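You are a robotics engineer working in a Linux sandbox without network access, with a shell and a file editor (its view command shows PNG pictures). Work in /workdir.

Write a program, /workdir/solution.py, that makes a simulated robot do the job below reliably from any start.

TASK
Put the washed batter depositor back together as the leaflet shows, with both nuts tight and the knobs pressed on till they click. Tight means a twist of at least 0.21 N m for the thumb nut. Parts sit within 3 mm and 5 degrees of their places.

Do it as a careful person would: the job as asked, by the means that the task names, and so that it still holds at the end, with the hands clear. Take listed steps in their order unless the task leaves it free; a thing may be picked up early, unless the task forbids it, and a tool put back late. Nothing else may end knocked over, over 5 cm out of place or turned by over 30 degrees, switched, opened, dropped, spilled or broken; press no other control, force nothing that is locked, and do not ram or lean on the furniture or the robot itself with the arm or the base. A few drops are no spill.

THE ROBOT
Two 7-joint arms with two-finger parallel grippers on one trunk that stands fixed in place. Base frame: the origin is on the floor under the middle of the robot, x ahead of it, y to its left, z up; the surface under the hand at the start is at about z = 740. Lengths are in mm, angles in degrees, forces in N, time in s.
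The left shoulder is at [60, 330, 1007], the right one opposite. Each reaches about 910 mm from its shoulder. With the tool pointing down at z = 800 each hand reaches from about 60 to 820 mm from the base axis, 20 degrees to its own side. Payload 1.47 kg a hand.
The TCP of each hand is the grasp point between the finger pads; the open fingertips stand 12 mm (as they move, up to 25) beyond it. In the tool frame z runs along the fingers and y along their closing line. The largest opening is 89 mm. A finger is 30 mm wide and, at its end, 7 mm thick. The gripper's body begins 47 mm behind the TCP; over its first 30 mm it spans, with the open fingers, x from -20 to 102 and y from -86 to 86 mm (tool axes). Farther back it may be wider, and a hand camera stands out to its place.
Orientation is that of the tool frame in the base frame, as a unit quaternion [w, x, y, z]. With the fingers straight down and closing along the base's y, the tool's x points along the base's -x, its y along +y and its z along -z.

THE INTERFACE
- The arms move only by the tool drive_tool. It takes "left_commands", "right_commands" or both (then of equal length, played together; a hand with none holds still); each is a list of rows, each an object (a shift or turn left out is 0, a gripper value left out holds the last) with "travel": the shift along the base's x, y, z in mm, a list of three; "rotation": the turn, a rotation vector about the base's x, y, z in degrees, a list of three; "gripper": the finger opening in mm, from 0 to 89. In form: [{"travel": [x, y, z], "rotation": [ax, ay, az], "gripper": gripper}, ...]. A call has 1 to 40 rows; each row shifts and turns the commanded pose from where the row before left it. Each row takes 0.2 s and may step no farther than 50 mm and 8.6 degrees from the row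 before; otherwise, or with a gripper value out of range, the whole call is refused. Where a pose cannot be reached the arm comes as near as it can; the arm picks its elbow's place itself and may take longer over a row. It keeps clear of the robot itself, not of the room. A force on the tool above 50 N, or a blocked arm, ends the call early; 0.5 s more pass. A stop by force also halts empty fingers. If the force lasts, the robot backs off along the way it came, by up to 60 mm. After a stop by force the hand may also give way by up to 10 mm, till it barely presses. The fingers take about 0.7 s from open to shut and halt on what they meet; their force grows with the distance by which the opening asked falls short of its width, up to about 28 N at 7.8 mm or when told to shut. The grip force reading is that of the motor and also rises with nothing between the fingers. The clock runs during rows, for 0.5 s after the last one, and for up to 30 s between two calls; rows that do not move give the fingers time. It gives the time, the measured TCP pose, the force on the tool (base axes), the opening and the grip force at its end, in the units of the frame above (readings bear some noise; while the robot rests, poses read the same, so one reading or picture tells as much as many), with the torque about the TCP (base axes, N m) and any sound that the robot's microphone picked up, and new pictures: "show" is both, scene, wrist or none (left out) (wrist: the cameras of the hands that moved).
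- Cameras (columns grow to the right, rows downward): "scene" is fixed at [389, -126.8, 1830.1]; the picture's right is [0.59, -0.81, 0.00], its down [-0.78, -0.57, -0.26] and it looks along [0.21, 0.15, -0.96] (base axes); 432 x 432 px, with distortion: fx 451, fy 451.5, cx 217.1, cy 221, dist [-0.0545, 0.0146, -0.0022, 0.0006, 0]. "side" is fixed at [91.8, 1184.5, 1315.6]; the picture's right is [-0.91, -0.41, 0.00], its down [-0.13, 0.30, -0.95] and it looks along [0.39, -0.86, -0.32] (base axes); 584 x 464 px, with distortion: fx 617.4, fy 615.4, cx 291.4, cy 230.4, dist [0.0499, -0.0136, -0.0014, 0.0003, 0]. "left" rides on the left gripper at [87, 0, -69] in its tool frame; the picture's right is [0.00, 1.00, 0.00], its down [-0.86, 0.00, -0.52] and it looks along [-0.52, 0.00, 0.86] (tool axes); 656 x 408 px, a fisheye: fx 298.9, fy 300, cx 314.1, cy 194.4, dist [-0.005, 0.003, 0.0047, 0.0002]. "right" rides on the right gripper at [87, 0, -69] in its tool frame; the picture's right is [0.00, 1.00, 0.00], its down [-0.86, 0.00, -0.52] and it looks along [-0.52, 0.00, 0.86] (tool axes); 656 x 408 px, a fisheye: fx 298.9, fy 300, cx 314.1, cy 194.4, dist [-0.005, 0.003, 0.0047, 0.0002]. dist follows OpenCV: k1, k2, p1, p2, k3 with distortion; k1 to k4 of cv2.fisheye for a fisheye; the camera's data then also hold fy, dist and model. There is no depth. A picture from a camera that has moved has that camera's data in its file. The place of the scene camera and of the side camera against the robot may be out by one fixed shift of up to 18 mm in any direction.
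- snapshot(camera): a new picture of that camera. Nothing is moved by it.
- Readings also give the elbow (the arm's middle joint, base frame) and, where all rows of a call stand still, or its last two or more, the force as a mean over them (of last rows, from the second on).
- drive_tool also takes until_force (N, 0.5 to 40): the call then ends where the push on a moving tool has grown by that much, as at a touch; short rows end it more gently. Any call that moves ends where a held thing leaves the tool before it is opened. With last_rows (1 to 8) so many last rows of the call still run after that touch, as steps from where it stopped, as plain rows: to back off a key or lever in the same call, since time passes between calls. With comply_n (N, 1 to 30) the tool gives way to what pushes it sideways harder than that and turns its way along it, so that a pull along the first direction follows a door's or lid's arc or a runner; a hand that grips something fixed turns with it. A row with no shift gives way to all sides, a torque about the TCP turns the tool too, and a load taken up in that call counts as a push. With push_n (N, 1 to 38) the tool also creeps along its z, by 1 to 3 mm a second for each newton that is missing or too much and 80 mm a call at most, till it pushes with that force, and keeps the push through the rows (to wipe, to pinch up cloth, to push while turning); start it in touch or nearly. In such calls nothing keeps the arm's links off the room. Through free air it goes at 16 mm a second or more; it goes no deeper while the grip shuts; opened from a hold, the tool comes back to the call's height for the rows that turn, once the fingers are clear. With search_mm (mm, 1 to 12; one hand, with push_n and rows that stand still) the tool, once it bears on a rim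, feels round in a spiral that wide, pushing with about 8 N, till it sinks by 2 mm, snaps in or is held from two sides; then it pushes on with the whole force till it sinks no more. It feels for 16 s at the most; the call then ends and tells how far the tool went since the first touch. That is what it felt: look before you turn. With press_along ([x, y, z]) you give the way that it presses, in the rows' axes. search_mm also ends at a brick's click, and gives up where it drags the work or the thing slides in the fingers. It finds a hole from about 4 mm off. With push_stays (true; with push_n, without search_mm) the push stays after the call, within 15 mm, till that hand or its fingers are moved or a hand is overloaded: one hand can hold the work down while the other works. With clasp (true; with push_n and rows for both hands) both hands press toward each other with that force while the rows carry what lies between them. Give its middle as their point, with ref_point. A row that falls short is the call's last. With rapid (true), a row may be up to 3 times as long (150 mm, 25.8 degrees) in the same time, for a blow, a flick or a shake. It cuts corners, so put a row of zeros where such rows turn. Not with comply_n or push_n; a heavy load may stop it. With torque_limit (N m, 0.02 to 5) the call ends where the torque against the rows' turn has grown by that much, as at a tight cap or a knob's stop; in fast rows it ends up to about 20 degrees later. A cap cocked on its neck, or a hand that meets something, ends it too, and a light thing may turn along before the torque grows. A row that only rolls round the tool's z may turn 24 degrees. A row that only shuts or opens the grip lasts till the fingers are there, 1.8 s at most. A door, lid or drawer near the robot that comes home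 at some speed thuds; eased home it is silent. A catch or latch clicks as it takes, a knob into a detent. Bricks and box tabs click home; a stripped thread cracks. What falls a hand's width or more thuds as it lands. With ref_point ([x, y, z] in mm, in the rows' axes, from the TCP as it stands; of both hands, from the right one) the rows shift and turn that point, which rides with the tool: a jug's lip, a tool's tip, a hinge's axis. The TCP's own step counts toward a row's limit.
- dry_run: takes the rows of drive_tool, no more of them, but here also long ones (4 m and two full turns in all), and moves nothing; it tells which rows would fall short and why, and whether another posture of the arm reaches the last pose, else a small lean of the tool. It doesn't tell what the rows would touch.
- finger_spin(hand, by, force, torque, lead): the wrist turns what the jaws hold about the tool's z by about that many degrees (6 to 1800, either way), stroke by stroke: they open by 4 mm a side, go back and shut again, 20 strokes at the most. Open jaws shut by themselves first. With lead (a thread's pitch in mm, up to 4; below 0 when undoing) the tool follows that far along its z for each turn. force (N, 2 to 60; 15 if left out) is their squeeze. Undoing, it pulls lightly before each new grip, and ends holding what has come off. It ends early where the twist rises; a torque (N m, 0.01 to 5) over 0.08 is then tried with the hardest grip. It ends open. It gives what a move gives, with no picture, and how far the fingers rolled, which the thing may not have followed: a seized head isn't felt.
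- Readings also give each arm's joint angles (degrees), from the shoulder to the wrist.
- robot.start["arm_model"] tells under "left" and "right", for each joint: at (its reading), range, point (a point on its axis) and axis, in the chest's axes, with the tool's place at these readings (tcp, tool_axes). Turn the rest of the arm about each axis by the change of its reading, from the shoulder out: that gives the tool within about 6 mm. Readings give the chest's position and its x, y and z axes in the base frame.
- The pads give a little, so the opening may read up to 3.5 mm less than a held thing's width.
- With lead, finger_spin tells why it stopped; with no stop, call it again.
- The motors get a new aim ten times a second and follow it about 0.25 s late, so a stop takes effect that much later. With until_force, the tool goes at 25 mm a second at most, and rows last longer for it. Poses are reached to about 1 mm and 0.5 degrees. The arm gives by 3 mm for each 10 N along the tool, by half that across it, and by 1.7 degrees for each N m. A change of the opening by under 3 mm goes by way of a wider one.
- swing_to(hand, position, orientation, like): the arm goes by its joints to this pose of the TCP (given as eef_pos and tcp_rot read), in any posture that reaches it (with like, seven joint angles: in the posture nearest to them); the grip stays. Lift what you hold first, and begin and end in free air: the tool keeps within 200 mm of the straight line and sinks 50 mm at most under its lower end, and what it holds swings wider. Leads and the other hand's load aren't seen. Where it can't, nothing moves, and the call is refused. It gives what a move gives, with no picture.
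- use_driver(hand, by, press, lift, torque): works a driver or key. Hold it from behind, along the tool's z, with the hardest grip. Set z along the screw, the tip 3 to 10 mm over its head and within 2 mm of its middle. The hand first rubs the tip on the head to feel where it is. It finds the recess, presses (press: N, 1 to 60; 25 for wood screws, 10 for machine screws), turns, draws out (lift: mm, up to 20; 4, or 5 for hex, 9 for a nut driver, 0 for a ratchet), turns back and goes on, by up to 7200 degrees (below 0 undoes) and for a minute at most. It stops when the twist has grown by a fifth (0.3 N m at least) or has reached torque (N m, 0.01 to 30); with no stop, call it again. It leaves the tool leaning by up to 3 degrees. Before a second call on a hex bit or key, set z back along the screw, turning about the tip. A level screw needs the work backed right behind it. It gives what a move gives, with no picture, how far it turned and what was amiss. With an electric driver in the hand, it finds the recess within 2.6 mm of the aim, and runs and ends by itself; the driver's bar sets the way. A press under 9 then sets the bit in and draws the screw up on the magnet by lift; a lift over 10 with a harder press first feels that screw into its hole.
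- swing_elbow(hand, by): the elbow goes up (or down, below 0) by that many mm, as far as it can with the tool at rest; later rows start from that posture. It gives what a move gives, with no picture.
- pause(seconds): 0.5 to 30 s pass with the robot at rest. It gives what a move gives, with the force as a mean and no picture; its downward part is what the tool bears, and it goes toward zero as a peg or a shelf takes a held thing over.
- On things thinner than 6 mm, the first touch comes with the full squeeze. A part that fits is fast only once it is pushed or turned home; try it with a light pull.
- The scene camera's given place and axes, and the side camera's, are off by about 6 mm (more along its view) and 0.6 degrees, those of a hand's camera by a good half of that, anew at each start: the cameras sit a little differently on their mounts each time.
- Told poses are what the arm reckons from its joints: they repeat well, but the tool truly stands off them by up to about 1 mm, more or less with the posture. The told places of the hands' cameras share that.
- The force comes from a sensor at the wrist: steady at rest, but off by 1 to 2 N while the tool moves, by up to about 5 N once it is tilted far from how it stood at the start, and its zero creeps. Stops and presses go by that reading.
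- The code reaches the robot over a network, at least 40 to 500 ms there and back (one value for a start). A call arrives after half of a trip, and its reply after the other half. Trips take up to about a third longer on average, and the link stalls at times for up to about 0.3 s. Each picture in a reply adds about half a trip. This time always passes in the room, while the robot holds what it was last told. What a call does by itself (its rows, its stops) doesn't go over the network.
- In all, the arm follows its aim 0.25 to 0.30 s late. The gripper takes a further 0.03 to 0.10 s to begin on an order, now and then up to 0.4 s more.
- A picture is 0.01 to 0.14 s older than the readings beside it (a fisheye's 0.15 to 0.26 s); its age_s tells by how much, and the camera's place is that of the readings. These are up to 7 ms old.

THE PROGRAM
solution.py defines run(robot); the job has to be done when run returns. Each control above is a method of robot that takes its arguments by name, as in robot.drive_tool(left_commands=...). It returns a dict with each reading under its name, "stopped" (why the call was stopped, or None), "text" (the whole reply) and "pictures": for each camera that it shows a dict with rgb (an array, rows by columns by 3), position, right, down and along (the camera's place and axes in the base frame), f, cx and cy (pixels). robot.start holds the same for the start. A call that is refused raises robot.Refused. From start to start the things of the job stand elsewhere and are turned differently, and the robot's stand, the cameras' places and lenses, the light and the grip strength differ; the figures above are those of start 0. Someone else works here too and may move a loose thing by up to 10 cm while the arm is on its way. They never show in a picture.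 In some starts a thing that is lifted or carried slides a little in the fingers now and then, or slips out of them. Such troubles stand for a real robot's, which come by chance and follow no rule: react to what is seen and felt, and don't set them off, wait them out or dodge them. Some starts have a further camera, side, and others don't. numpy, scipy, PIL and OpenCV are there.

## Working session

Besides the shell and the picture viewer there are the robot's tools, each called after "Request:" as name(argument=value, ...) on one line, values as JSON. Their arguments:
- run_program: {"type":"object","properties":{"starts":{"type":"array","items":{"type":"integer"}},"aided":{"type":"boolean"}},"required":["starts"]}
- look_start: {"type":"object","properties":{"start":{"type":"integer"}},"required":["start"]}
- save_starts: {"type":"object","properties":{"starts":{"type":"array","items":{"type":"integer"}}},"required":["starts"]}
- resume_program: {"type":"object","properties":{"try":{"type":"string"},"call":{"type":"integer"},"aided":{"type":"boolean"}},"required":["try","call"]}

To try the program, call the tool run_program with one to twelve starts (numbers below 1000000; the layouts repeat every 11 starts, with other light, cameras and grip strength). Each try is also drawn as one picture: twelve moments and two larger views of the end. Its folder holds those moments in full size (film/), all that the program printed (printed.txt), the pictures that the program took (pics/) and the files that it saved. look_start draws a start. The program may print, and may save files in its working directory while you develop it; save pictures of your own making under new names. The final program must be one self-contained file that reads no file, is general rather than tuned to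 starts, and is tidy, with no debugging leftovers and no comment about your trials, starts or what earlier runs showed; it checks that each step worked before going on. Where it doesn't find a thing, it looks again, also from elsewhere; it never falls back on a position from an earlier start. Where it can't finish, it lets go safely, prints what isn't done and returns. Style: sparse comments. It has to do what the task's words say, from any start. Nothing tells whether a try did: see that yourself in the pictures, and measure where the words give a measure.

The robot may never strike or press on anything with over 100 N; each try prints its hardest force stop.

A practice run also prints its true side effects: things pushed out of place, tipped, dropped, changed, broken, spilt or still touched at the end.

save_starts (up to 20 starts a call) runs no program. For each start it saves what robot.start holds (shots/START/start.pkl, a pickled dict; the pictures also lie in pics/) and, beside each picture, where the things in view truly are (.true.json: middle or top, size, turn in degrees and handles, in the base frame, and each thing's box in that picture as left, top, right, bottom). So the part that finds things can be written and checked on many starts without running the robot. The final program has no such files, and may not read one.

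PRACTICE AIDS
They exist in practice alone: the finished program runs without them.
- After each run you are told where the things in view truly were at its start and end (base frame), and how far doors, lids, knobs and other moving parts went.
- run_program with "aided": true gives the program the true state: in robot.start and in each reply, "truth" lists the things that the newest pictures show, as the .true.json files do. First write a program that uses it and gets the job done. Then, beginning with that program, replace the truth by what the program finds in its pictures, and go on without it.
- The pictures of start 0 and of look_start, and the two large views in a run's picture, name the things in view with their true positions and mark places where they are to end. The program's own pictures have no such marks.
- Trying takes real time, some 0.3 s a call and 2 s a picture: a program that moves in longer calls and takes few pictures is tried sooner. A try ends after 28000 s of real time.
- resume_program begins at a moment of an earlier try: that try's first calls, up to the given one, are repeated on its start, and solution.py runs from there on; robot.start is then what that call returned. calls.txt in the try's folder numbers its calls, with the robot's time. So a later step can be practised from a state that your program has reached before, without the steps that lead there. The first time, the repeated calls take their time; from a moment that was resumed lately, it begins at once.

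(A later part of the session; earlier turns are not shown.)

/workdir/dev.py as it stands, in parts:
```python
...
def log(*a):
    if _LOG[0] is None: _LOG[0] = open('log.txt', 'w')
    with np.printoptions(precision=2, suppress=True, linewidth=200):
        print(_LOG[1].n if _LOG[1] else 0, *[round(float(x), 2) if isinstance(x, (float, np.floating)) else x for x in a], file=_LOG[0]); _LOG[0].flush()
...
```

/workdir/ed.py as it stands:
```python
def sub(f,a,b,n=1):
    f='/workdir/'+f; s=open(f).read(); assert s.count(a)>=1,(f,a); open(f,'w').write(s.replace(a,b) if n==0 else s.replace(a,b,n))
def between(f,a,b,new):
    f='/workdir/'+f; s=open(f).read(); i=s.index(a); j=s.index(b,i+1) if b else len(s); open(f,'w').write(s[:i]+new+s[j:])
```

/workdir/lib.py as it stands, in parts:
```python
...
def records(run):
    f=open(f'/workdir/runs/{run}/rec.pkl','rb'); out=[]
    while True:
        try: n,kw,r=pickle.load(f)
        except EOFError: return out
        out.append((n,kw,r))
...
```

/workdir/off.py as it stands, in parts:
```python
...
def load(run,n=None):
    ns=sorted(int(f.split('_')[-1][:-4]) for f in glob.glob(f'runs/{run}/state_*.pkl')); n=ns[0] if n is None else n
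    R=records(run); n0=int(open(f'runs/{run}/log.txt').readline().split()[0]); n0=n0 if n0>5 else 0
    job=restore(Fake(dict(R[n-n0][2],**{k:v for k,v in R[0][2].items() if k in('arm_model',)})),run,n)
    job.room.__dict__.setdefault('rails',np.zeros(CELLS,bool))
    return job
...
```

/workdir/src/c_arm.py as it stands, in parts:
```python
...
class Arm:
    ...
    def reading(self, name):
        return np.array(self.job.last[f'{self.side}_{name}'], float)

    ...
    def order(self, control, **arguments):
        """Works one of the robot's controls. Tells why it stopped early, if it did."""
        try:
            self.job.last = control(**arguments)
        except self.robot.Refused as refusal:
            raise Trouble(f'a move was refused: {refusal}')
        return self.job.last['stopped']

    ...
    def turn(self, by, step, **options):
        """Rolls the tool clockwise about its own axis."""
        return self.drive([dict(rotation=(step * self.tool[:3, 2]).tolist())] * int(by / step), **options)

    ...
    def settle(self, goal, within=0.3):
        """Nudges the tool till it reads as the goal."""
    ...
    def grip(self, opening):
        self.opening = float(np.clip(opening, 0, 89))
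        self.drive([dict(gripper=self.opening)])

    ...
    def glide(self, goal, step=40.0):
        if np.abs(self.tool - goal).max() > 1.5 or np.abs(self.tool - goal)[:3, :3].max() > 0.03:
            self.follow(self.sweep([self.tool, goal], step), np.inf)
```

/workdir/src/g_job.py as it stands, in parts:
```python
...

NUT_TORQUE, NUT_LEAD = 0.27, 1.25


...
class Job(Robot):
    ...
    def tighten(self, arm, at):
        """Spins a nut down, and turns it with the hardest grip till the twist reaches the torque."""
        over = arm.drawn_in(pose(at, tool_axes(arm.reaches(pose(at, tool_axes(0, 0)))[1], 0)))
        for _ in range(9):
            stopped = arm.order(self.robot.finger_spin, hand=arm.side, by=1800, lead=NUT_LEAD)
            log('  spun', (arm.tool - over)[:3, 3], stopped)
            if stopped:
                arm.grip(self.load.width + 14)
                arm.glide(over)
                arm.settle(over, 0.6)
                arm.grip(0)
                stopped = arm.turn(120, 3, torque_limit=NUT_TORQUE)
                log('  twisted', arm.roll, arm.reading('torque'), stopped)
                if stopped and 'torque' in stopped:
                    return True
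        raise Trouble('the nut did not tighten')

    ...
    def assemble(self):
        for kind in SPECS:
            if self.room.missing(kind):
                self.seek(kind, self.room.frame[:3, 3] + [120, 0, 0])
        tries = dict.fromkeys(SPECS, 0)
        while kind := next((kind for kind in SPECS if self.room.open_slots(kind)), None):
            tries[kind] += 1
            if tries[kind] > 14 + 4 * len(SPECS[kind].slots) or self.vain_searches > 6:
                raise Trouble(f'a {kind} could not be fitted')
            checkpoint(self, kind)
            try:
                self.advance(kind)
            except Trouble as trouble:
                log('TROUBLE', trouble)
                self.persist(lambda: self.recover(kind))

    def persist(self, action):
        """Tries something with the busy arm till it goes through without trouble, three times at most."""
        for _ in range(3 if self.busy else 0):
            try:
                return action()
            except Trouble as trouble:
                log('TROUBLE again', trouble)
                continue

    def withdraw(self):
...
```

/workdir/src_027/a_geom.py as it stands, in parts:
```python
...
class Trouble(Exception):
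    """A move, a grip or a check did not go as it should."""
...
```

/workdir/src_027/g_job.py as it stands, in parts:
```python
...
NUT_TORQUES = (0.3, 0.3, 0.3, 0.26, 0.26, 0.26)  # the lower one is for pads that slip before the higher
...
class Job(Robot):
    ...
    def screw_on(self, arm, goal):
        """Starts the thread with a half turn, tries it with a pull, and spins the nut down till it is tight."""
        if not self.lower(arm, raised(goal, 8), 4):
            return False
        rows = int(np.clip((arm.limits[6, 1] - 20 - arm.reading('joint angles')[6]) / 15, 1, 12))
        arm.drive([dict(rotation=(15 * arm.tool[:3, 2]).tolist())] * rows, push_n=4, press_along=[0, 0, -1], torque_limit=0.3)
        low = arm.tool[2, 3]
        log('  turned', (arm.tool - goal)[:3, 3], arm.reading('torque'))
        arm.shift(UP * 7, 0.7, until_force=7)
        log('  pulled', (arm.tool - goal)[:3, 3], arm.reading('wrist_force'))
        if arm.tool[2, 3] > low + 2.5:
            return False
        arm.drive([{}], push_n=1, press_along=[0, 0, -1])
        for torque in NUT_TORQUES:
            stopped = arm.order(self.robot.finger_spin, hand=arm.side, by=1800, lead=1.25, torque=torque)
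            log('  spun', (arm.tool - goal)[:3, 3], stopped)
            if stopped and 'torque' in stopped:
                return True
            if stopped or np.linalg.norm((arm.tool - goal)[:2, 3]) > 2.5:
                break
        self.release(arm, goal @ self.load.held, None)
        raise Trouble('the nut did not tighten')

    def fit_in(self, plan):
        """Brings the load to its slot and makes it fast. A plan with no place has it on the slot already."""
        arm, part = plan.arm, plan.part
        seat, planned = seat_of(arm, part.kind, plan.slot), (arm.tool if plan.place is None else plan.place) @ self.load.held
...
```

```bash
cd /workdir && ./C 028_start94 370 392 | cut -c1-400; echo ...; ./C 028_start94 418 440 | cut -c1-400 | grep -v "drive . [12] "
```

```text
370     drive r 13 {'until_force': 4} [678.3, -152.7, 910.6] F [0.6, -0.4, 1.0] w 28.1 19.1 E -282 stopped in row 12 (right hand): TOUCH 
370   lowered [ 0.43 -0.23 -0.56] [ 0.6 -0.4  1. ]
371     drive r 12 {'push_n': 4, 'press_along': [0, 0, -1], 'torque_limit': 0.27} [678.1, -151.8, 909.8] F [-1.0, 1.7, 2.9] w 28.1 19.2 E -234  
371   turned [0.23 0.67 6.64] [ 0.04  0.06 -0.01]
372     drive r 11 {'until_force': 7} [678.1, -151.8, 909.9] F [0.9, 1.2, 1.0] w 28.1 18.9 E -234 stopped in row 11 (right hand): TOUCH 
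372   pulled [0.23 0.67 6.74] [0.9 1.2 1. ]
373     drive r 1 {'push_n': 1, 'press_along': [0, 0, -1]} [678.1, -151.8, 909.9] F [0.4, 0.8, 0.8] w 28.1 18.7 E -234  
374     finge r 0 {'by': 1800, 'lead': 1.25} [677.9, -152.7, 907.4] F [0.2, -0.3, 1.1] w 42.2 0.1 E -225  ['fingers rolled: 990.0', 'strokes: 7']
374   spun [ 0.16 -0.56  4.24] None
375     finge r 0 {'by': 1800, 'lead': 1.25} [677.6, -152.7, 904.7] F [0.0, 0.0, 0.8] w 41.4 0.1 E -227  ['fingers rolled: 900.0', 'strokes: 6']
375   spun [-0.14 -0.56  1.54] None
376     finge r 0 {'by': 1800, 'lead': 1.25} [678.1, -152.4, 903.9] F [0.0, -0.1, 1.0] w 42.2 0.2 E -275 it turns too hard, or the strokes slip, at about 0.32 N m ['fingers rolled: 375.0', 'strokes: 8', 'stopped: it turns too hard, or the strokes slip, at about 0.32 N m']
376   spun [ 0.36 -0.26  0.74] it turns too hard, or the strokes slip, at about 0.32 N m
377     drive r 1  [678.1, -152.4, 903.9] F [-0.3, -0.5, 1.2] w 42.2 0.1 E -275  
378     drive r 4  [677.7, -152.4, 903.1] F [-0.2, -0.5, 0.8] w 42.2 0.0 E -277  
379     drive r 1  [677.6, -152.4, 903.1] F [-0.6, 0.4, 0.6] w 27.7 23.0 E -277  
380     drive r 40 {'torque_limit': 0.27} [677.2, -152.4, 903.1] F [0.6, -0.3, 0.6] w 27.4 22.8 E -276 stopped in row 4 (right hand): the torque grew by the amount asked; the commanded pose is now the measured one ['stopped in row 4 (right hand): the torque grew by the amount asked; the commanded pose is now the measured one']
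380   twisted -8.1 [ 0.07 -0.05 -0.05] stopped in row 4 (right hand): the torque grew by the amount asked; the commanded pose is now the measured one
381     drive r 1  [677.2, -152.4, 903.0] F [-0.2, -0.1, 0.6] w 34.6 0.0 E -276  
382     drive r 4  [677.3, -152.3, 948.1] F [-0.1, 0.1, 1.2] w 34.6 0.0 E -276  
383     drive r 2 {'show': 'wrist'} [677.2, -152.5, 947.6] F [-0.2, -0.2, 0.7] w 34.6 0.2 E -276  
383   in slot nut [-0.24  0.1   0.17] 0.91 1.0
383 CHECKPOINT nut 1 933.1
383 plan nut [430.65  -8.92 749.28] 0 left 1.06 [0. 0.] 39 122.0 [82.44  0.  ] 0 
384     drive r 9  [479.7, -330.1, 947.8] F [-0.1, -0.1, 0.6] w 34.6 0.0 E -332  
385     drive r 5  [480.2, -330.5, 1059.9] F [-0.1, 0.2, 0.5] w 34.6 0.1 E -331  
386     drive l 7  [479.9, 330.7, 889.7] F [0.2, -0.3, 0.1] w 44.8 0.1 E 335  
387     drive l 11  [430.5, -9.7, 890.0] F [0.0, -0.2, -0.1] w 44.8 0.0 E 261  
388     drive l 1  [430.4, -9.6, 890.0] F [0.3, -0.3, -0.3] w 38.8 0.0 E 261  
389     drive l 3  [430.8, -9.0, 865.1] F [0.0, -0.4, -0.1] w 38.8 0.1 E 255  
390     drive l 2 {'show': 'wrist'} [430.8, -9.0, 865.2] F [0.1, -0.4, 0.0] w 38.8 0.1 E 255  
390   sight 1 [431.96  -9.98 740.26] 1.0 free [431.25 -10.02 738.83] 0.13 1.0
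390 plan nut [431.96  -9.98 749.26] 0 left 4.56 [0. 0.] 39 122.0 [82.44  0.  ] 0 
391     drive l 4  [431.9, -9.5, 794.3] F [0.2, -0.3, -0.1] w 38.8 0.2 E 234  
392     drive l 2 {'show': 'wrist'} [432.0, -9.6, 794.6] F [-0.1, -0.4, 0.1] w 38.8 0.1 E 235  
392   sight 2 [431.96  -9.98 740.26] 0.5 free [431.26 -10.02 738.84] 0.11 0.5
392 TROUBLE it has moved
...
423     drive l 12 {'until_force': 4} [678.6, 91.2, 910.5] F [0.3, -0.2, 0.0] w 27.7 18.8 E 210 stopped in row 9 (left hand): TOUCH 
423   lowered [0.16 0.62 0.47] [ 0.3 -0.2  0. ]
424     drive l 12 {'push_n': 4, 'press_along': [0, 0, -1], 'torque_limit': 0.27} [678.2, 89.5, 909.6] F [-2.3, -0.2, 3.8] w 27.4 18.7 E 259  
424   turned [-0.24 -1.08  7.57] [0.05 0.13 0.04]
425     drive l 11 {'until_force': 7} [678.2, 89.5, 909.7] F [-0.9, -2.6, -6.5] w 27.4 18.4 E 259  
425   pulled [-0.24 -1.08  7.67] [-0.9 -2.6 -6.5]
427     finge l 0 {'by': 1800, 'lead': 1.25} [678.0, 91.0, 907.3] F [0.0, -0.5, -0.1] w 41.4 0.0 E 290  ['fingers rolled: 990.0', 'strokes: 7']
427   spun [-0.47  0.15  5.27] None
428     finge l 0 {'by': 1800, 'lead': 1.25} [678.1, 90.6, 905.4] F [0.1, -0.6, 0.0] w 41.4 0.0 E 294  ['fingers rolled: 900.0', 'strokes: 6']
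428   spun [-0.37 -0.25  3.37] None
429     finge l 0 {'by': 1800, 'lead': 1.25} [678.1, 90.9, 905.0] F [-0.1, -0.6, -0.1] w 42.2 0.0 E 255 it turns too hard, or the strokes slip, at about 0.33 N m ['fingers rolled: 510.0', 'strokes: 9', 'stopped: it turns too hard, or the strokes slip, at about 0.33 N m']
429   spun [-0.37  0.05  2.97] it turns too hard, or the strokes slip, at about 0.33 N m
431     drive l 5  [678.9, 91.2, 901.6] F [-0.2, -0.2, 0.0] w 42.2 0.0 E 251  
435     drive l 40 {'torque_limit': 0.27} [678.5, 90.2, 901.1] F [-1.6, -1.1, 0.7] w 27.0 23.3 E 252 stopped in row 5 (left hand): the torque grew by the amount asked; the commanded pose is now the measured one ['stopped in row 5 (left hand): the torque grew by the amount asked; the commanded pose is now the measured one']
435   twisted -9.7 [ 0.04  0.05 -0.16] stopped in row 5 (left hand): the torque grew by the amount asked; the commanded pose is now the measured one
437     drive l 4  [678.4, 90.4, 945.5] F [0.0, -0.7, -0.4] w 35.3 0.0 E 251  
438   in slot nut [ 0.25  0.13 -0.7 ] 0.8 1.0
438 CHECKPOINT piston 3 1217.1
438 exit
438 cpu 8.45
```

```bash
cd /workdir && sed -i 's/by=1800, lead=NUT_LEAD)/by=1800, lead=NUT_LEAD, torque=0.07)/' src/g_job.py && ./build.sh piston 026_start94 351
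```

```text
(no output)
```

Request:
resume_program(try="026_start94", call=351, aided=true)

```text
start 94: the program ran to its end; ended at 1147 s after 91 calls; force stops 0; side effects: none; picture: runs/029_start94/film.png
truly, at the start (base frame, mm): nozzle middle [476.0, 123.0, 762.0], turned 135.0 degrees; seal ring middle [742.0, -88.0, 743.0], turned 90.0 degrees; barrel middle [775.0, 324.0, 772.0], turned 118.0 degrees; piston middle [695.0, 330.0, 792.0], turned -175.0 degrees; nozzle middle [566.0, -18.0, 762.0], turned 59.0 degrees; seal ring middle [583.0, 288.0, 743.0], turned 72.0 degrees; barrel middle [700.0, 394.0, 772.0], turned 99.0 degrees; piston middle [613.0, 482.0, 792.0], turned 148.0 degrees; nozzle middle [627.0, 360.0, 762.0], turned 111.0 degrees; seal ring middle [516.0, 224.0, 743.0], turned 89.0 degrees; barrel middle [835.0, 187.0, 772.0], turned -159.0 degrees; piston middle [481.0, 295.0, 792.0], turned 116.0 degrees; clamp plate middle [678.0, -292.0, 760.0], turned 0.0 degrees; push bar middle [678.0, -359.0, 760.0], turned -2.0 degrees; knob middle [778.0, -217.0, 750.0], turned 29.0 degrees; knob middle [828.0, -131.0, 750.0], turned -141.0 degrees
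truly, at the end (base frame, mm): nozzle middle [679.0, 32.0, 800.0], turned 143.0 degrees; barrel middle [679.0, -30.0, 847.0], turned 88.0 degrees; piston middle [695.0, 330.0, 792.0], turned -175.0 degrees; nozzle middle [678.0, -93.0, 800.0], turned -2.0 degrees; barrel middle [678.0, 32.0, 847.0], turned 92.0 degrees; piston middle [613.0, 482.0, 792.0], turned 148.0 degrees; nozzle middle [678.0, -30.0, 800.0], turned -2.0 degrees; seal ring middle [679.0, 32.0, 812.0], turned 0.0 degrees; barrel middle [678.0, -93.0, 847.0], turned 148.0 degrees; piston middle [481.0, 295.0, 792.0], turned 116.0 degrees; clamp plate middle [678.0, -30.0, 869.0], turned 90.0 degrees; push bar middle [678.0, -359.0, 760.0], turned -2.0 degrees; knob middle [778.0, -217.0, 750.0], turned 29.0 degrees; knob middle [828.0, -131.0, 750.0], turned -141.0 degrees; knob middle [441.0, -227.0, 750.0], turned -137.0 degrees; thumb nut middle [678.0, 92.0, 882.0], turned -136.0 degrees
```

```bash
cd /workdir; ./C 029_start94 370 | grep "finge\|twisted\|TROUBLE\|CHECK\|turned\|pulled" | cut -c1-260
```

```text
374   turned [ 0.55 -0.7   6.54] [-0.03  0.07  0.01]
375   pulled [ 0.55 -0.7   6.64] [ 3.6 -1.9 -4.6]
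377     finge r 0 {'by': 1800, 'lead': 1.25, 'torque': 0.07} [678.1, -152.4, 908.5] F [0.0, 0.4, 1.3] w 42.9 0.1 E -223  ['fingers rolled: 990.0', 'strokes: 7']
378     finge r 0 {'by': 1800, 'lead': 1.25, 'torque': 0.07} [678.1, -152.2, 905.8] F [0.2, 0.0, 1.0] w 41.4 0.0 E -229  ['fingers rolled: 900.0', 'strokes: 6']
379     finge r 0 {'by': 1800, 'lead': 1.25, 'torque': 0.07} [677.7, -152.1, 905.9] F [0.0, -0.1, 1.0] w 41.4 0.0 E -258 the twist at the wrist rose to the torque asked for ['fingers rolled: 62.0', 'strokes: 3', 'stopped: the twist at the wrist rose to the tor
385   twisted -30.2 [-0.02 -0.05 -0.16] stopped in row 11 (right hand): the torque grew by the amount asked; the commanded pose is now the measured one
388 CHECKPOINT nut 1 906.5
397 TROUBLE it has moved
405 CHECKPOINT nut 1 940.4
430   turned [-0.39 -1.07  7.14] [0.04 0.07 0.02]
431   pulled [-0.39 -0.97  7.14] [ 4.  -3.5 -4.1]
433     finge l 0 {'by': 1800, 'lead': 1.25, 'torque': 0.07} [677.8, 90.2, 907.4] F [-0.1, -0.4, -0.1] w 41.4 0.2 E 288  ['fingers rolled: 990.0', 'strokes: 7']
434     finge l 0 {'by': 1800, 'lead': 1.25, 'torque': 0.07} [678.4, 90.3, 905.1] F [0.0, -0.4, 0.1] w 41.4 0.1 E 291  ['fingers rolled: 900.0', 'strokes: 6']
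435     finge l 0 {'by': 1800, 'lead': 1.25, 'torque': 0.07} [678.2, 90.5, 904.4] F [0.2, -0.4, 0.0] w 41.4 0.0 E 271 the twist at the wrist rose to the torque asked for ['fingers rolled: 85.0', 'strokes: 3', 'stopped: the twist at the wrist rose to the torque
439   twisted -11.1 [ 0.06  0.09 -0.02] stopped in row 6 (left hand): the torque grew by the amount asked; the commanded pose is now the measured one
442 CHECKPOINT piston 3 1147.1
```

```bash
cd /workdir && cat > w35.py <<'E'
from off import *
for run in sys.argv[1:]:
    R=records(run)
    for n,(name,kw,r) in enumerate(R):
        if 'torque_limit' in kw and 'push_n' not in kw:
            h='left' if 'left_commands' in kw else 'right'
            print(run,n,h,[R[k][2][h+'_torque'][2] for k in range(n-3,n+2)],r['stopped'][:20] if r['stopped'] else None, round(r[h+'_joint angles'][6]-R[n-1][2][h+'_joint angles'][6],1))
E
python3 w35.py 028_start94 029_start94
```

```text
028_start94 29 right [0.0, 0.0, 0.02, -0.05, -0.01] stopped in row 4 (ri 6.2
028_start94 84 left [0.0, 0.0, -0.03, -0.16, 0.01] stopped in row 5 (le -11.3
029_start94 34 right [-0.01, 0.0, -0.01, -0.16, -0.01] stopped in row 11 (r 28.5
029_start94 88 left [0.0, 0.0, 0.03, -0.02, 0.0] stopped in row 6 (le -12.2
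```

```bash
cd /workdir && sed -i 's/arm.turn(120, 3, torque_limit=NUT_TORQUE)/arm.turn(60, 1.5, torque_limit=NUT_TORQUE)/' src/g_job.py && ./build.sh piston 026_start94 351
```

```text
(no output)
```

Request:
resume_program(try="026_start94", call=351, aided=true)

```text
start 94: the program ran to its end; ended at 1153 s after 92 calls; force stops 0; side effects: none; picture: runs/030_start94/film.png
truly, at the start (base frame, mm): nozzle middle [476.0, 123.0, 762.0], turned 135.0 degrees; seal ring middle [742.0, -88.0, 743.0], turned 90.0 degrees; barrel middle [775.0, 324.0, 772.0], turned 118.0 degrees; piston middle [695.0, 330.0, 792.0], turned -175.0 degrees; nozzle middle [566.0, -18.0, 762.0], turned 59.0 degrees; seal ring middle [583.0, 288.0, 743.0], turned 72.0 degrees; barrel middle [700.0, 394.0, 772.0], turned 99.0 degrees; piston middle [613.0, 482.0, 792.0], turned 148.0 degrees; nozzle middle [627.0, 360.0, 762.0], turned 111.0 degrees; seal ring middle [516.0, 224.0, 743.0], turned 89.0 degrees; barrel middle [835.0, 187.0, 772.0], turned -159.0 degrees; piston middle [481.0, 295.0, 792.0], turned 116.0 degrees; clamp plate middle [678.0, -292.0, 760.0], turned 0.0 degrees; push bar middle [678.0, -359.0, 760.0], turned -2.0 degrees; knob middle [778.0, -217.0, 750.0], turned 29.0 degrees; knob middle [828.0, -131.0, 750.0], turned -141.0 degrees
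truly, at the end (base frame, mm): nozzle middle [679.0, 32.0, 800.0], turned 143.0 degrees; barrel middle [679.0, -30.0, 847.0], turned 88.0 degrees; piston middle [695.0, 330.0, 792.0], turned -175.0 degrees; nozzle middle [678.0, -93.0, 800.0], turned -2.0 degrees; barrel middle [678.0, 32.0, 847.0], turned 92.0 degrees; piston middle [613.0, 482.0, 792.0], turned 148.0 degrees; nozzle middle [678.0, -30.0, 800.0], turned -2.0 degrees; seal ring middle [679.0, 32.0, 812.0], turned 0.0 degrees; barrel middle [678.0, -93.0, 847.0], turned 148.0 degrees; piston middle [481.0, 295.0, 792.0], turned 116.0 degrees; clamp plate middle [678.0, -30.0, 869.0], turned 90.0 degrees; push bar middle [678.0, -359.0, 760.0], turned -2.0 degrees; knob middle [778.0, -217.0, 750.0], turned 29.0 degrees; knob middle [828.0, -131.0, 750.0], turned -141.0 degrees; knob middle [441.0, -227.0, 750.0], turned -137.0 degrees; thumb nut middle [678.0, 92.0, 882.0], turned -134.0 degrees
```

```bash
cd /workdir; ./C 030_start94 370 | grep "finge\|twisted\|TROUBLE\|CHECK\|turned\|pulled" | cut -c1-200; python3 w35.py 030_start94
```

```text
377   turned [ 0.31 -0.26  6.56] [-0.05  0.08  0.03]
378   pulled [ 0.41 -0.36  6.66] [-0.5 -0.4 -1. ]
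380     finge r 0 {'by': 1800, 'lead': 1.25, 'torque': 0.07} [677.9, -152.6, 907.0] F [0.1, -0.1, 1.0] w 42.9 0.1 E -225  ['fingers rolled: 990.0', 'strokes: 7']
381     finge r 0 {'by': 1800, 'lead': 1.25, 'torque': 0.07} [678.3, -152.2, 904.2] F [-0.2, -0.1, 0.7] w 41.4 0.0 E -228  ['fingers rolled: 900.0', 'strokes: 6']
382     finge r 0 {'by': 1800, 'lead': 1.25, 'torque': 0.07} [678.2, -152.6, 903.9] F [-0.4, -0.2, 1.2] w 41.4 0.1 E -258 the twist at the wrist rose to the torque asked for ['fingers rolled: 63.0', '
386   twisted -29.3 [ 0.05 -0.1  -0.12] stopped in row 21 (right hand): the torque grew by the amount asked; the commanded pose is now the measured one
389 CHECKPOINT nut 1 911.3
398 TROUBLE it has moved
406 CHECKPOINT nut 1 945.3
431   turned [-0.39 -0.77  7.55] [0.02 0.08 0.01]
432   pulled [-0.39 -0.77  7.65] [-1.5 -0.7 -1.2]
434     finge l 0 {'by': 1800, 'lead': 1.25, 'torque': 0.07} [678.4, 90.7, 906.9] F [-0.3, -0.4, 0.0] w 41.4 0.0 E 290  ['fingers rolled: 990.0', 'strokes: 7']
435     finge l 0 {'by': 1800, 'lead': 1.25, 'torque': 0.07} [678.7, 90.9, 905.0] F [0.0, -0.5, 0.0] w 41.4 0.2 E 293  ['fingers rolled: 900.0', 'strokes: 6']
436     finge l 0 {'by': 1800, 'lead': 1.25, 'torque': 0.07} [678.0, 91.2, 904.9] F [0.1, -0.4, 0.0] w 41.4 0.0 E 274 the twist at the wrist rose to the torque asked for ['fingers rolled: 85.0', 'stro
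440   twisted -10.3 [0.15 0.01 0.01] stopped in row 10 (left hand): the torque grew by the amount asked; the commanded pose is now the measured one
443 CHECKPOINT piston 3 1153.0
030_start94 35 right [0.0, -0.01, -0.01, -0.12, 0.0] stopped in row 21 (r 27.5
030_start94 89 left [0.0, 0.0, 0.03, 0.01, 0.0] stopped in row 10 (l -11.6
```

```bash
cd /workdir && python3 - <<'E'
from ed import *
sub('src/g_job.py',"NUT_TORQUE, NUT_LEAD = 0.27, 1.25\n","NUT_LEAD = 1.25\nNUT_TORQUES = (0.3, 0.28, 0.26, 0.26)  # the lower ones are for pads that slip short of the first\n")
sub('src/g_job.py',"torque_limit=NUT_TORQUE)\n        low","torque_limit=NUT_TORQUES[-1])\n        low")
between('src/g_job.py',"        for _ in range(9):\n            stopped = arm.order","        raise Trouble('the nut did not tighten')",'''        for torque in NUT_TORQUES:
            for _ in range(4):
                if arm.order(self.robot.finger_spin, hand=arm.side, by=1800, lead=NUT_LEAD, torque=0.07):
                    break
            arm.grip(self.load.width + 14)
            arm.glide(over)
            arm.settle(over, 0.6)
            arm.grip(0)
            stopped = arm.turn(80, 2, torque_limit=torque)
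            log('  twisted', torque, arm.roll, arm.reading('torque'), stopped)
            if stopped and 'torque' in stopped:
                return True
''')
E
./B 027_start102 270 300 170; ./B 027_start102 455 640 170 | grep -v "in slot\|lowered\|in hand\|grip "
```

```text
273 grip barrel 38.0 22.9 [ 0.03 -0.75 0.65]
274 in hand [ 1.48 -0.07 -1.39] -0.72 0.59
276 TROUBLE it slipped from the fingers
280 CHECKPOINT barrel 3 557.3
280 CHECKPOINT barrel 3 557.3
280 plan barrel [710.33 146.59 788.02] 0 left 1.7 [-60. 24.] 49 0.0 [-52.27 24. ] 0 
284 sight 1 [710.32 146.45 740.38] 0.84 free [711. 145.35 741.64] 1.4 0.86
284 plan barrel [710.32 146.45 787.88] 0 left 5.6 [-60. 24.] 49 0.0 [-52.27 24. ] 0 
286 sight 2 [710.28 146.35 740.38] 0.82 free [711.42 142.73 741.5 ] 4.6 0.87
289 grip barrel 37.5 27.3 [ 0.48 -0.16 0.17]
290 in hand [-1.21 -0.21 0.93] 1.92 0.75
295 in hand [0.45 0.08 0.1 ] -1.36 0.74
298 lowered [ 0.52 -0.35 0.43] [ 0.7 1.4 -0.4]
458 SLID
459 TROUBLE it has slid too far
471 CHECKPOINT piston 3 1194.3
471 plan piston [417.64 -38.63 789.52] 0 right 0.5 [0. 0.] 26 -62.0 [-97.4 0. ] 0 
477 sight 1 [416.67 -39.01 740.52] 0.82 free [416.31 -39.01 739.73] 0.04 0.83
477 plan piston [416.67 -39.01 789.52] 0 right 4.0 [0. 0.] 26 -62.0 [-97.4 0. ] 0 
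479 sight 2 [416.9 -39. 740.52] 0.83 free [416.38 -39.01 739.28] 0.09 0.84
500 CHECKPOINT piston 2 1259.3
500 plan piston [455.94 91.04 789.52] 0 left 1.91 [22.5 18. ] 26 62.0 [-37.27 18. ] 0 
508 sight 1 [457.55 90.83 740.38] 0.74 free [457.43 90.78 740.22] 0.1 0.77
508 plan piston [457.55 90.83 789.38] 0 left 5.2 [22.5 18. ] 26 62.0 [-37.27 18. ] 0 
510 sight 2 [457.53 90.96 740.38] 0.73 free [457.46 90.94 740.4 ] 0.07 0.73
518 TROUBLE it slipped from the fingers
529 seek piston [678.8 -66.8] [(([401.8 , 183.61, 789.52]), 0, (1.6)), (([373.54, 207.9 , 752.49]), 91, (1.27))]
529 CHECKPOINT piston 2 1313.2
529 plan piston [401.8 183.61 789.52] 0 left 2.86 [75. 18.] 26 62.0 [-37.27 18. ] 0 
536 sight 1 [402.29 183.71 740.38] 0.76 free [402.11 184.04 741.55] 0.27 0.74
536 plan piston [402.29 183.71 789.38] 0 left 5.83 [75. 18.] 26 62.0 [-37.27 18. ] 0 
538 sight 2 [402.2 183.65 740.38] 0.73 free [402.03 183.87 741.67] 0.33 0.77
559 CHECKPOINT piston 1 1379.8
559 plan piston [373.54 207.9 752.49] 91 left 29.95 [-42.13 -24. ] 26 None [-157.5 -24. ] -91.35 [468.94 -2.15]
564 TROUBLE it is not where it was
573 seek piston [358.8 221.9] [(([509.51, -41.7 , 752.49]), 96, (1.29))]
573 CHECKPOINT piston 1 1408.6
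573 plan piston [509.51 -41.7 752.49] 96 left 12.0 [11.17 48. ] 26 None [-165. -48.08] 0 [429.87 -15.39]
579 sight 1 [556.97 -31.59 756.67] 0.92 free [556.48 -31.78 758.86] 92.74 0.93
579 plan piston [509.01 -41.34 754.25] 93 left 14.87 [11.48 48. ] 26 None [-165. -44.82] 0 [433.3 -14.48]
581 sight 2 [556.91 -31.56 756.31] 0.9 free [556.45 -31.68 757.7 ] 92.21 0.93
596 CHECKPOINT piston 1 1455.5
596 plan piston [449.65 -10.73 789.52] 0 right 0.5 [0. 0.] 26 0.0 [-89.9 0. ] 0 
605 sight 1 [451.37 -11.08 740.52] 0.8 free [450.95 -11.05 739.52] 0.04 0.83
605 plan piston [451.37 -11.08 789.52] 0 right 4.0 [0. 0.] 26 0.0 [-89.9 0. ] 0 
607 sight 2 [451.43 -11.08 740.52] 0.82 free [451.12 -11.02 739.86] 0.07 0.85
613 TROUBLE it slipped from the fingers
617 CHECKPOINT piston 1 1497.0
617 plan piston [ 510.43 -118.31 789.52] 0 right 0.02 [-60. 0.] 26 0.0 [-89.9 0. ] 0 
621 sight 1 [ 510.44 -118.79 740.52] 0.79 free [ 510.41 -118.45 739.98] 0.19 0.87
621 plan piston [ 510.44 -118.79 789.52] 0 right 4.0 [-60. 0.] 26 0.0 [-89.9 0. ] 0 
623 sight 2 [ 510.53 -119.02 740.52] 0.78 free [ 510.42 -118.54 739.4 ] 0.15 0.81
639 CHECKPOINT bar 1 1540.8
639 plan bar [ 654.59 -461.48 760.52] 0 right 1.44 [7.02 0. ] 35 0.0 [-89.9 0. ] 0 
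```

```bash
cd /workdir && python3 - <<'E'
from ed import *
sub('src/g_job.py',"""                log('TROUBLE', trouble)
""","""                log('TROUBLE', trouble)
                print(f'A {kind} is not fitted yet: {trouble}.')
""")
sub('src/g_job.py',"""                log('TROUBLE again', trouble)
                continue
""","""                log('TROUBLE again', trouble)
                print(f'The hand is not clear yet: {trouble}.')
""")
E
cat > final.py <<'E'
import glob,re,ast,sys
s=''.join(open(f).read() for f in sorted(glob.glob('/workdir/src/[a-z]_*.py')))
s=''.join(l for l in s.splitlines(True) if not re.match(r'\s*(log|checkpoint)\(',l))
out=sys.argv[1] if len(sys.argv)>1 else '/workdir/solution.py'
open(out,'w').write(s); tree=ast.parse(s)
names=[n.id for n in ast.walk(tree) if isinstance(n,ast.Name) and isinstance(n.ctx,ast.Load)]+[n.attr for n in ast.walk(tree) if isinstance(n,ast.Attribute) and isinstance(n.ctx,ast.Load)]
for f in ast.walk(tree):
    if isinstance(f,(ast.FunctionDef,ast.ClassDef)) and f.name not in names and f.name not in('run','__init__'): print('unused def',f.name)
    if isinstance(f,ast.FunctionDef):
        used={n.id for n in ast.walk(f) if isinstance(n,ast.Name) and isinstance(n.ctx,ast.Load)}
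        made={n.id for n in ast.walk(f) if isinstance(n,ast.Name) and isinstance(n.ctx,ast.Store)}|{a.arg for a in f.args.args}
        if made-used-{'_','self'}: print(f.name,'unused',made-used-{'_','self'})
for n in tree.body:
    if isinstance(n,ast.Assign):
        for t in ast.walk(n):
            if isinstance(t,ast.Name) and isinstance(t.ctx,ast.Store) and t.id not in names: print('unused const',t.id)
for n in ast.walk(tree):
    if isinstance(n,ast.Attribute) and isinstance(n.ctx,ast.Store) and n.attr not in names: print('unused attr',n.attr)
import builtins
defined={n.id for n in ast.walk(tree) if isinstance(n,ast.Name) and isinstance(n.ctx,ast.Store)}|{n.name for n in ast.walk(tree) if isinstance(n,(ast.FunctionDef,ast.ClassDef,ast.ExceptHandler))}|{a.arg for a in ast.walk(tree) if isinstance(a,ast.arg)}|{a.asname or a.name for n in ast.walk(tree) if isinstance(n,(ast.Import,ast.ImportFrom)) for a in n.names}|set(dir(builtins))
print('undefined',{n.id for n in ast.walk(tree) if isinstance(n,ast.Name)}-defined)
L=s.split('\n'); print(len(L),'lines; longest',max(map(len,L)),'over 130:',sum(len(l)>130 for l in L),'over 120:',sum(len(l)>120 for l in L))
E
python3 final.py /tmp/final.py; awk 'length>130{print FILENAME": "FNR": "$0}' /tmp/final.py | cut -c1-200
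```

```text
drop_in unused {'goal'}
undefined set()
2072 lines; longest 154 over 130: 18 over 120: 50
/tmp/final.py: 167:     'piston': Shape('white', [lathe((15.5, 13), (15.5, 16)), SHAFT], faint=[lathe((15.5, 0), (15.5, 13)), lathe((4, 85), (4, 105))],
/tmp/final.py: 204: BARE = {'nozzle': circle(13, 31), 'ring': circle(11, 6), 'barrel': circle(21.3, 50), 'nut': circle(8.5, 18), 'knob': circle(5, 21),
/tmp/final.py: 206:         'plate': block((-18, 0, 18), (-105, -92, -31, 31, 92, 105), [8]), 'bar': block((-7, 0, 7), (-73, -45, -18, 18, 45, 73), [8])}
/tmp/final.py: 891:         """Tries every way in which it may lie, for a part whose colour shows much the same in all. Gives the best and its match."""
/tmp/final.py: 896:             T, match = fit(ALL_ROUND[self.kind], pose(at * [1, 1, 0]) @ rest, views, SLIDE_AND_TURN if lean % 180 else SLIDE, stiff=0.05)
/tmp/final.py: 982:         solids = [apply(self.frame, solid) for solid in FRAME_EDGES.solids] + [apply(p.T, solid) for p in parts for solid in p.shape.bulk]
/tmp/final.py: 992:             ground[near & (self.rails | ~self.fixture) if without.kind in FLAT else under(without.points, 8) & ~self.fixture] = TABLE
/tmp/final.py: 1108:         fits = [fit(ALL_ROUND['barrel'], seat @ pose(UP * 19 * np.hypot(*R[:2, 2]), R), [view], FREE, (4, 2, 1), 0.3) for R in tilts]
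/tmp/final.py: 1129:         tops = np.maximum(self.tops(fitted + [p for p in self.loose() if p.kind in FLAT]), TABLE + self.ground * self.fixture * ~self.beyond)
/tmp/final.py: 1137:                           if spread[cell_of(part.at)] and part.score > 1.38 and not any(part.clashes(p) and part.like(p) for p in fitted)]
/tmp/final.py: 1145:             if any(np.hypot(*(p.T - self.frame)[:2, 3]) < 6 and abs(p.T[:3, 1] @ self.frame[:3, 1]) > 0.997 for p in self.loose(kind)):
/tmp/final.py: 1262:             tool = hold(kind, spec.width, spec.grip, tilt, [(tilt, spec.grip - spec.floor), (tilt, 4 if astray else max(at[2] - level, 4))])
/tmp/final.py: 1358:     later = min([placing(setting, arm, part.kind, upright, seat_of(arm, part.kind, slot), True)[0] for arm in arms for slot in slots] + [20 * len(slots)])
/tmp/final.py: 1692:             poses = route(arm, heights, start, goal, self.outline(plan.grip.width, plan.part, np.linalg.inv(plan.grip.tool)), True)
/tmp/final.py: 1757:             later = min([plan.cost for plan in plans(self.room.heights(part, then), self.arms, part, part.spec.slots)], default=99)
/tmp/final.py: 1800:         plan = self.choose(self.room.loose(part.kind) if slots else [part], slots, plan.avoid, lambda p: (p.arm, p.part) == (arm, part))
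/tmp/final.py: 1805:         self.travel(arm, raised(plan.pick, LIFT if apart(part.shape, plan.pick, raised(arm.tool, -LIFT)) > 10 else hover), plan.opening)
/tmp/final.py: 1828:         arm.grip(0 if plan.grip.askew and part.fallen else plan.grip.width - (3 if part.kind == 'ring' else 12 if part.fallen else 9))
```

```bash
cd /workdir && awk 'length>120 && $0 !~ /^ *log\(/ {print substr(FILENAME,5,1)":"FNR":"$0}' src/[a-z]_*.py
```

```text
a:88:    """Convex solids that show, listed from the bottom up; round marks on top of and under them; solids that hardly show."""
a:164:                   Shape(None, [slab(54, 276, 0.0, 8.0)], PLATE_HOLES + [(0, circle(4.6, 8, 0, y)) for y in (-STUD, STUD)])),
a:167:    'piston': Shape('white', [lathe((15.5, 13), (15.5, 16)), SHAFT], faint=[lathe((15.5, 0), (15.5, 13)), lathe((4, 85), (4, 105))],
a:168:                    face=Shape(None, [lathe((15.4, 13.8), (15.4, 16.3)), SHAFT, lathe((4, 85), (4, 104.3)), circle(2.8, 104.8)])),
a:177:    'nut': Shape(None, [lathe((8, 0), (8, 6)), lathe((13.7, 6.2), (13.7, 17.9))], [(1, circle(4, 17.9)), (1, circle(13.6, 17.9))],
a:204:BARE = {'nozzle': circle(13, 31), 'ring': circle(11, 6), 'barrel': circle(21.3, 50), 'nut': circle(8.5, 18), 'knob': circle(5, 21),
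a:206:        'plate': block((-18, 0, 18), (-105, -92, -31, 31, 92, 105), [8]), 'bar': block((-7, 0, 7), (-73, -45, -18, 18, 45, 73), [8])}
a:228:    body = [((-24, 27), (-50, 50), (-100, -49)), ((-38, 38), (-52, 52), (-150, -100)), ((-61, -30), (-17, 17), (-122, -82)),
b:186:    """Likely poses of a flat part that lies at this level under the camera, from the edges in a straightened picture."""
b:188:        return sum(m[i:i + len(ticks), j:j + len(ticks)] for m, (i, j) in zip(maps, np.rint(points[:, :2] / 2).astype(int) + 80))
b:197:    edges = [np.pad(cv2.dilate(np.uint16(40 * ramp(slopes[k] - 2 * slopes[k - 6], 0.004, 0.025)) * usable, np.ones((2, 2))), 80)
c:189:                                                orientation=self.reading('tcp_rot').tolist(), like=list(map(float, joints)))
d:33:    return [(lean, bearing) for lean in (0,) + SPECS[kind].leans for bearing in range(0, 360, step if lean % 180 else 360)]
d:74:        """Tries every way in which it may lie, for a part whose colour shows much the same in all. Gives the best and its match."""
d:79:            T, match = fit(ALL_ROUND[self.kind], pose(at * [1, 1, 0]) @ rest, views, SLIDE_AND_TURN if lean % 180 else SLIDE, stiff=0.05)
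d:165:        solids = [apply(self.frame, solid) for solid in FRAME_EDGES.solids] + [apply(p.T, solid) for p in parts for solid in p.shape.bulk]
d:175:            ground[near & (self.rails | ~self.fixture) if without.kind in FLAT else under(without.points, 8) & ~self.fixture] = TABLE
d:240:        views = [view for view in views if view.shows(part.points[::9]).mean() > 0.8 and not self.hidden(part.at, view.eye)]
d:292:        fits = [fit(ALL_ROUND['barrel'], seat @ pose(UP * 19 * np.hypot(*R[:2, 2]), R), [view], FREE, (4, 2, 1), 0.3) for R in tilts]
d:313:        tops = np.maximum(self.tops(fitted + [p for p in self.loose() if p.kind in FLAT]), TABLE + self.ground * self.fixture * ~self.beyond)
d:321:                          if spread[cell_of(part.at)] and part.score > 1.38 and not any(part.clashes(p) and part.like(p) for p in fitted)]
d:329:            if any(np.hypot(*(p.T - self.frame)[:2, 3]) < 6 and abs(p.T[:3, 1] @ self.frame[:3, 1]) > 0.997 for p in self.loose(kind)):
e:79:        stances = part.T @ BEARINGS[[0, 24]] if kind in FLAT else (part.T if lean > 8 else pose(at - UP * spec.grip)) @ BEARINGS
e:80:        astray, price = kind in FLAT and part.relays + part.misses > 0, 30 if kind in FLAT else 16 if kind == 'nozzle' else 7
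e:82:            tool = hold(kind, spec.width, spec.grip, tilt, [(tilt, spec.grip - spec.floor), (tilt, 4 if astray else max(at[2] - level, 4))])
e:85:                yield Grip(spec.width, shifted, 0, price), stances @ shifted, abs(tilt) / 15 + (tilt < 0) + (along / 30) ** 2
e:101:                then, room = wrap(own - after), apply(rest, UP * height)[2] - spec.floor * (kind == 'nozzle' and not after)
e:102:                tool = hold(kind, width, height, own, [(tilt, at[2] - level), (then, room)]) if -50 < then < 81 else None
e:113:    surface = apply(T, np.vstack([np.linspace(solid[:40], solid[-40:], 12).reshape(-1, 3) for solid in part.shape.bulk]))
e:126:                    tool = pose(tip + R @ [0, (across.min() + across.max()) / 2, -fingertip(min(width, part.spec.width))], R)
e:162:            extra = 0.3 * np.linalg.norm(tools[:, :3, :3] - arm.tool[:3, :3], axis=(1, 2)) + 3 * space.blind(tools, part.at)
e:178:    later = min([placing(setting, arm, part.kind, upright, seat_of(arm, part.kind, slot), True)[0] for arm in arms for slot in slots] + [20 * len(slots)])
e:211:    floor = np.max([cv2.dilate(coarse, disc((r + 40) / 5)) - above[radius >= r].min() for r in np.arange(0, radius.max(), 22)], 0)
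e:213:    ends, spots = np.array([start[:2, 3], goal[:2, 3]]), block(np.arange(420, 830, 30), np.arange(-600, 661, 30), [0])[:, :2]
f:74:                    T = pose((*(spot - back * way)[:2], TABLE + height), tool_axes(np.degrees(np.arctan2(way[1], way[0])), tilt))
f:142:            return pose(spot + UP * (TABLE + height), tool_axes(arm.reaches(pose(spot + UP * 800, tool_axes(0, 0)))[1], 0))
f:177:            for at, psi, tilt in (((x - 135, own + s * 50, 1000), -s * 150, 0), ((x - 110, own + s * 40, 985), -s * 100, 10),
g:24:    moves = np.array([np.r_[UP, 0, 0, 0], np.r_[0, 0, 0, y], np.r_[sideways * np.cross(y, UP), 0, 0, 0], np.r_[0.3 * y, 0, 0, 0]])
g:44:                plan = plan._replace(place=self.parking(plan.arm, plan.part, plan.grip, heights, slots, avoid), avoid=avoid)
g:48:            poses = route(arm, heights, start, goal, self.outline(plan.grip.width, plan.part, np.linalg.inv(plan.grip.tool)), True)
g:49:            if poses and arm.can(arm.sweep([arm.tool, raised(plan.pick, LIFT), plan.pick], 60) + poses[::2] + [plan.place]):
g:82:        near = sorted((p for p in near if part.distance(p) < 110 + part.shape.radius + p.shape.radius), key=part.distance)
g:114:            later = min([plan.cost for plan in plans(self.room.heights(part, then), self.arms, part, part.spec.slots)], default=99)
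g:159:        plan = self.choose(self.room.loose(part.kind) if slots else [part], slots, plan.avoid, lambda p: (p.arm, p.part) == (arm, part))
g:164:        self.travel(arm, raised(plan.pick, LIFT if apart(part.shape, plan.pick, raised(arm.tool, -LIFT)) > 10 else hover), plan.opening)
g:187:        arm.grip(0 if plan.grip.askew and part.fallen else plan.grip.width - (3 if part.kind == 'ring' else 12 if part.fallen else 9))
g:195:        self.load = Load(part, plan.grip, seen if match > 0.6 and apart(part.shape, seen, held) > 3 else held, seen, arm.width)
g:198:            if part.kind in FASTENERS and not part.fallen and np.linalg.norm((seat_of(arm, part.kind, slot) - part.T)[:2, 3]) < 4:
g:310:        seat, planned = seat_of(arm, part.kind, plan.slot), (arm.tool if plan.place is None else plan.place) @ self.load.held
g:374:        self.shaken |= np.linalg.norm((where - self.room.frame[:3, 3])[:2]) < 300 and bool(self.room.open_slots('plate'))
```

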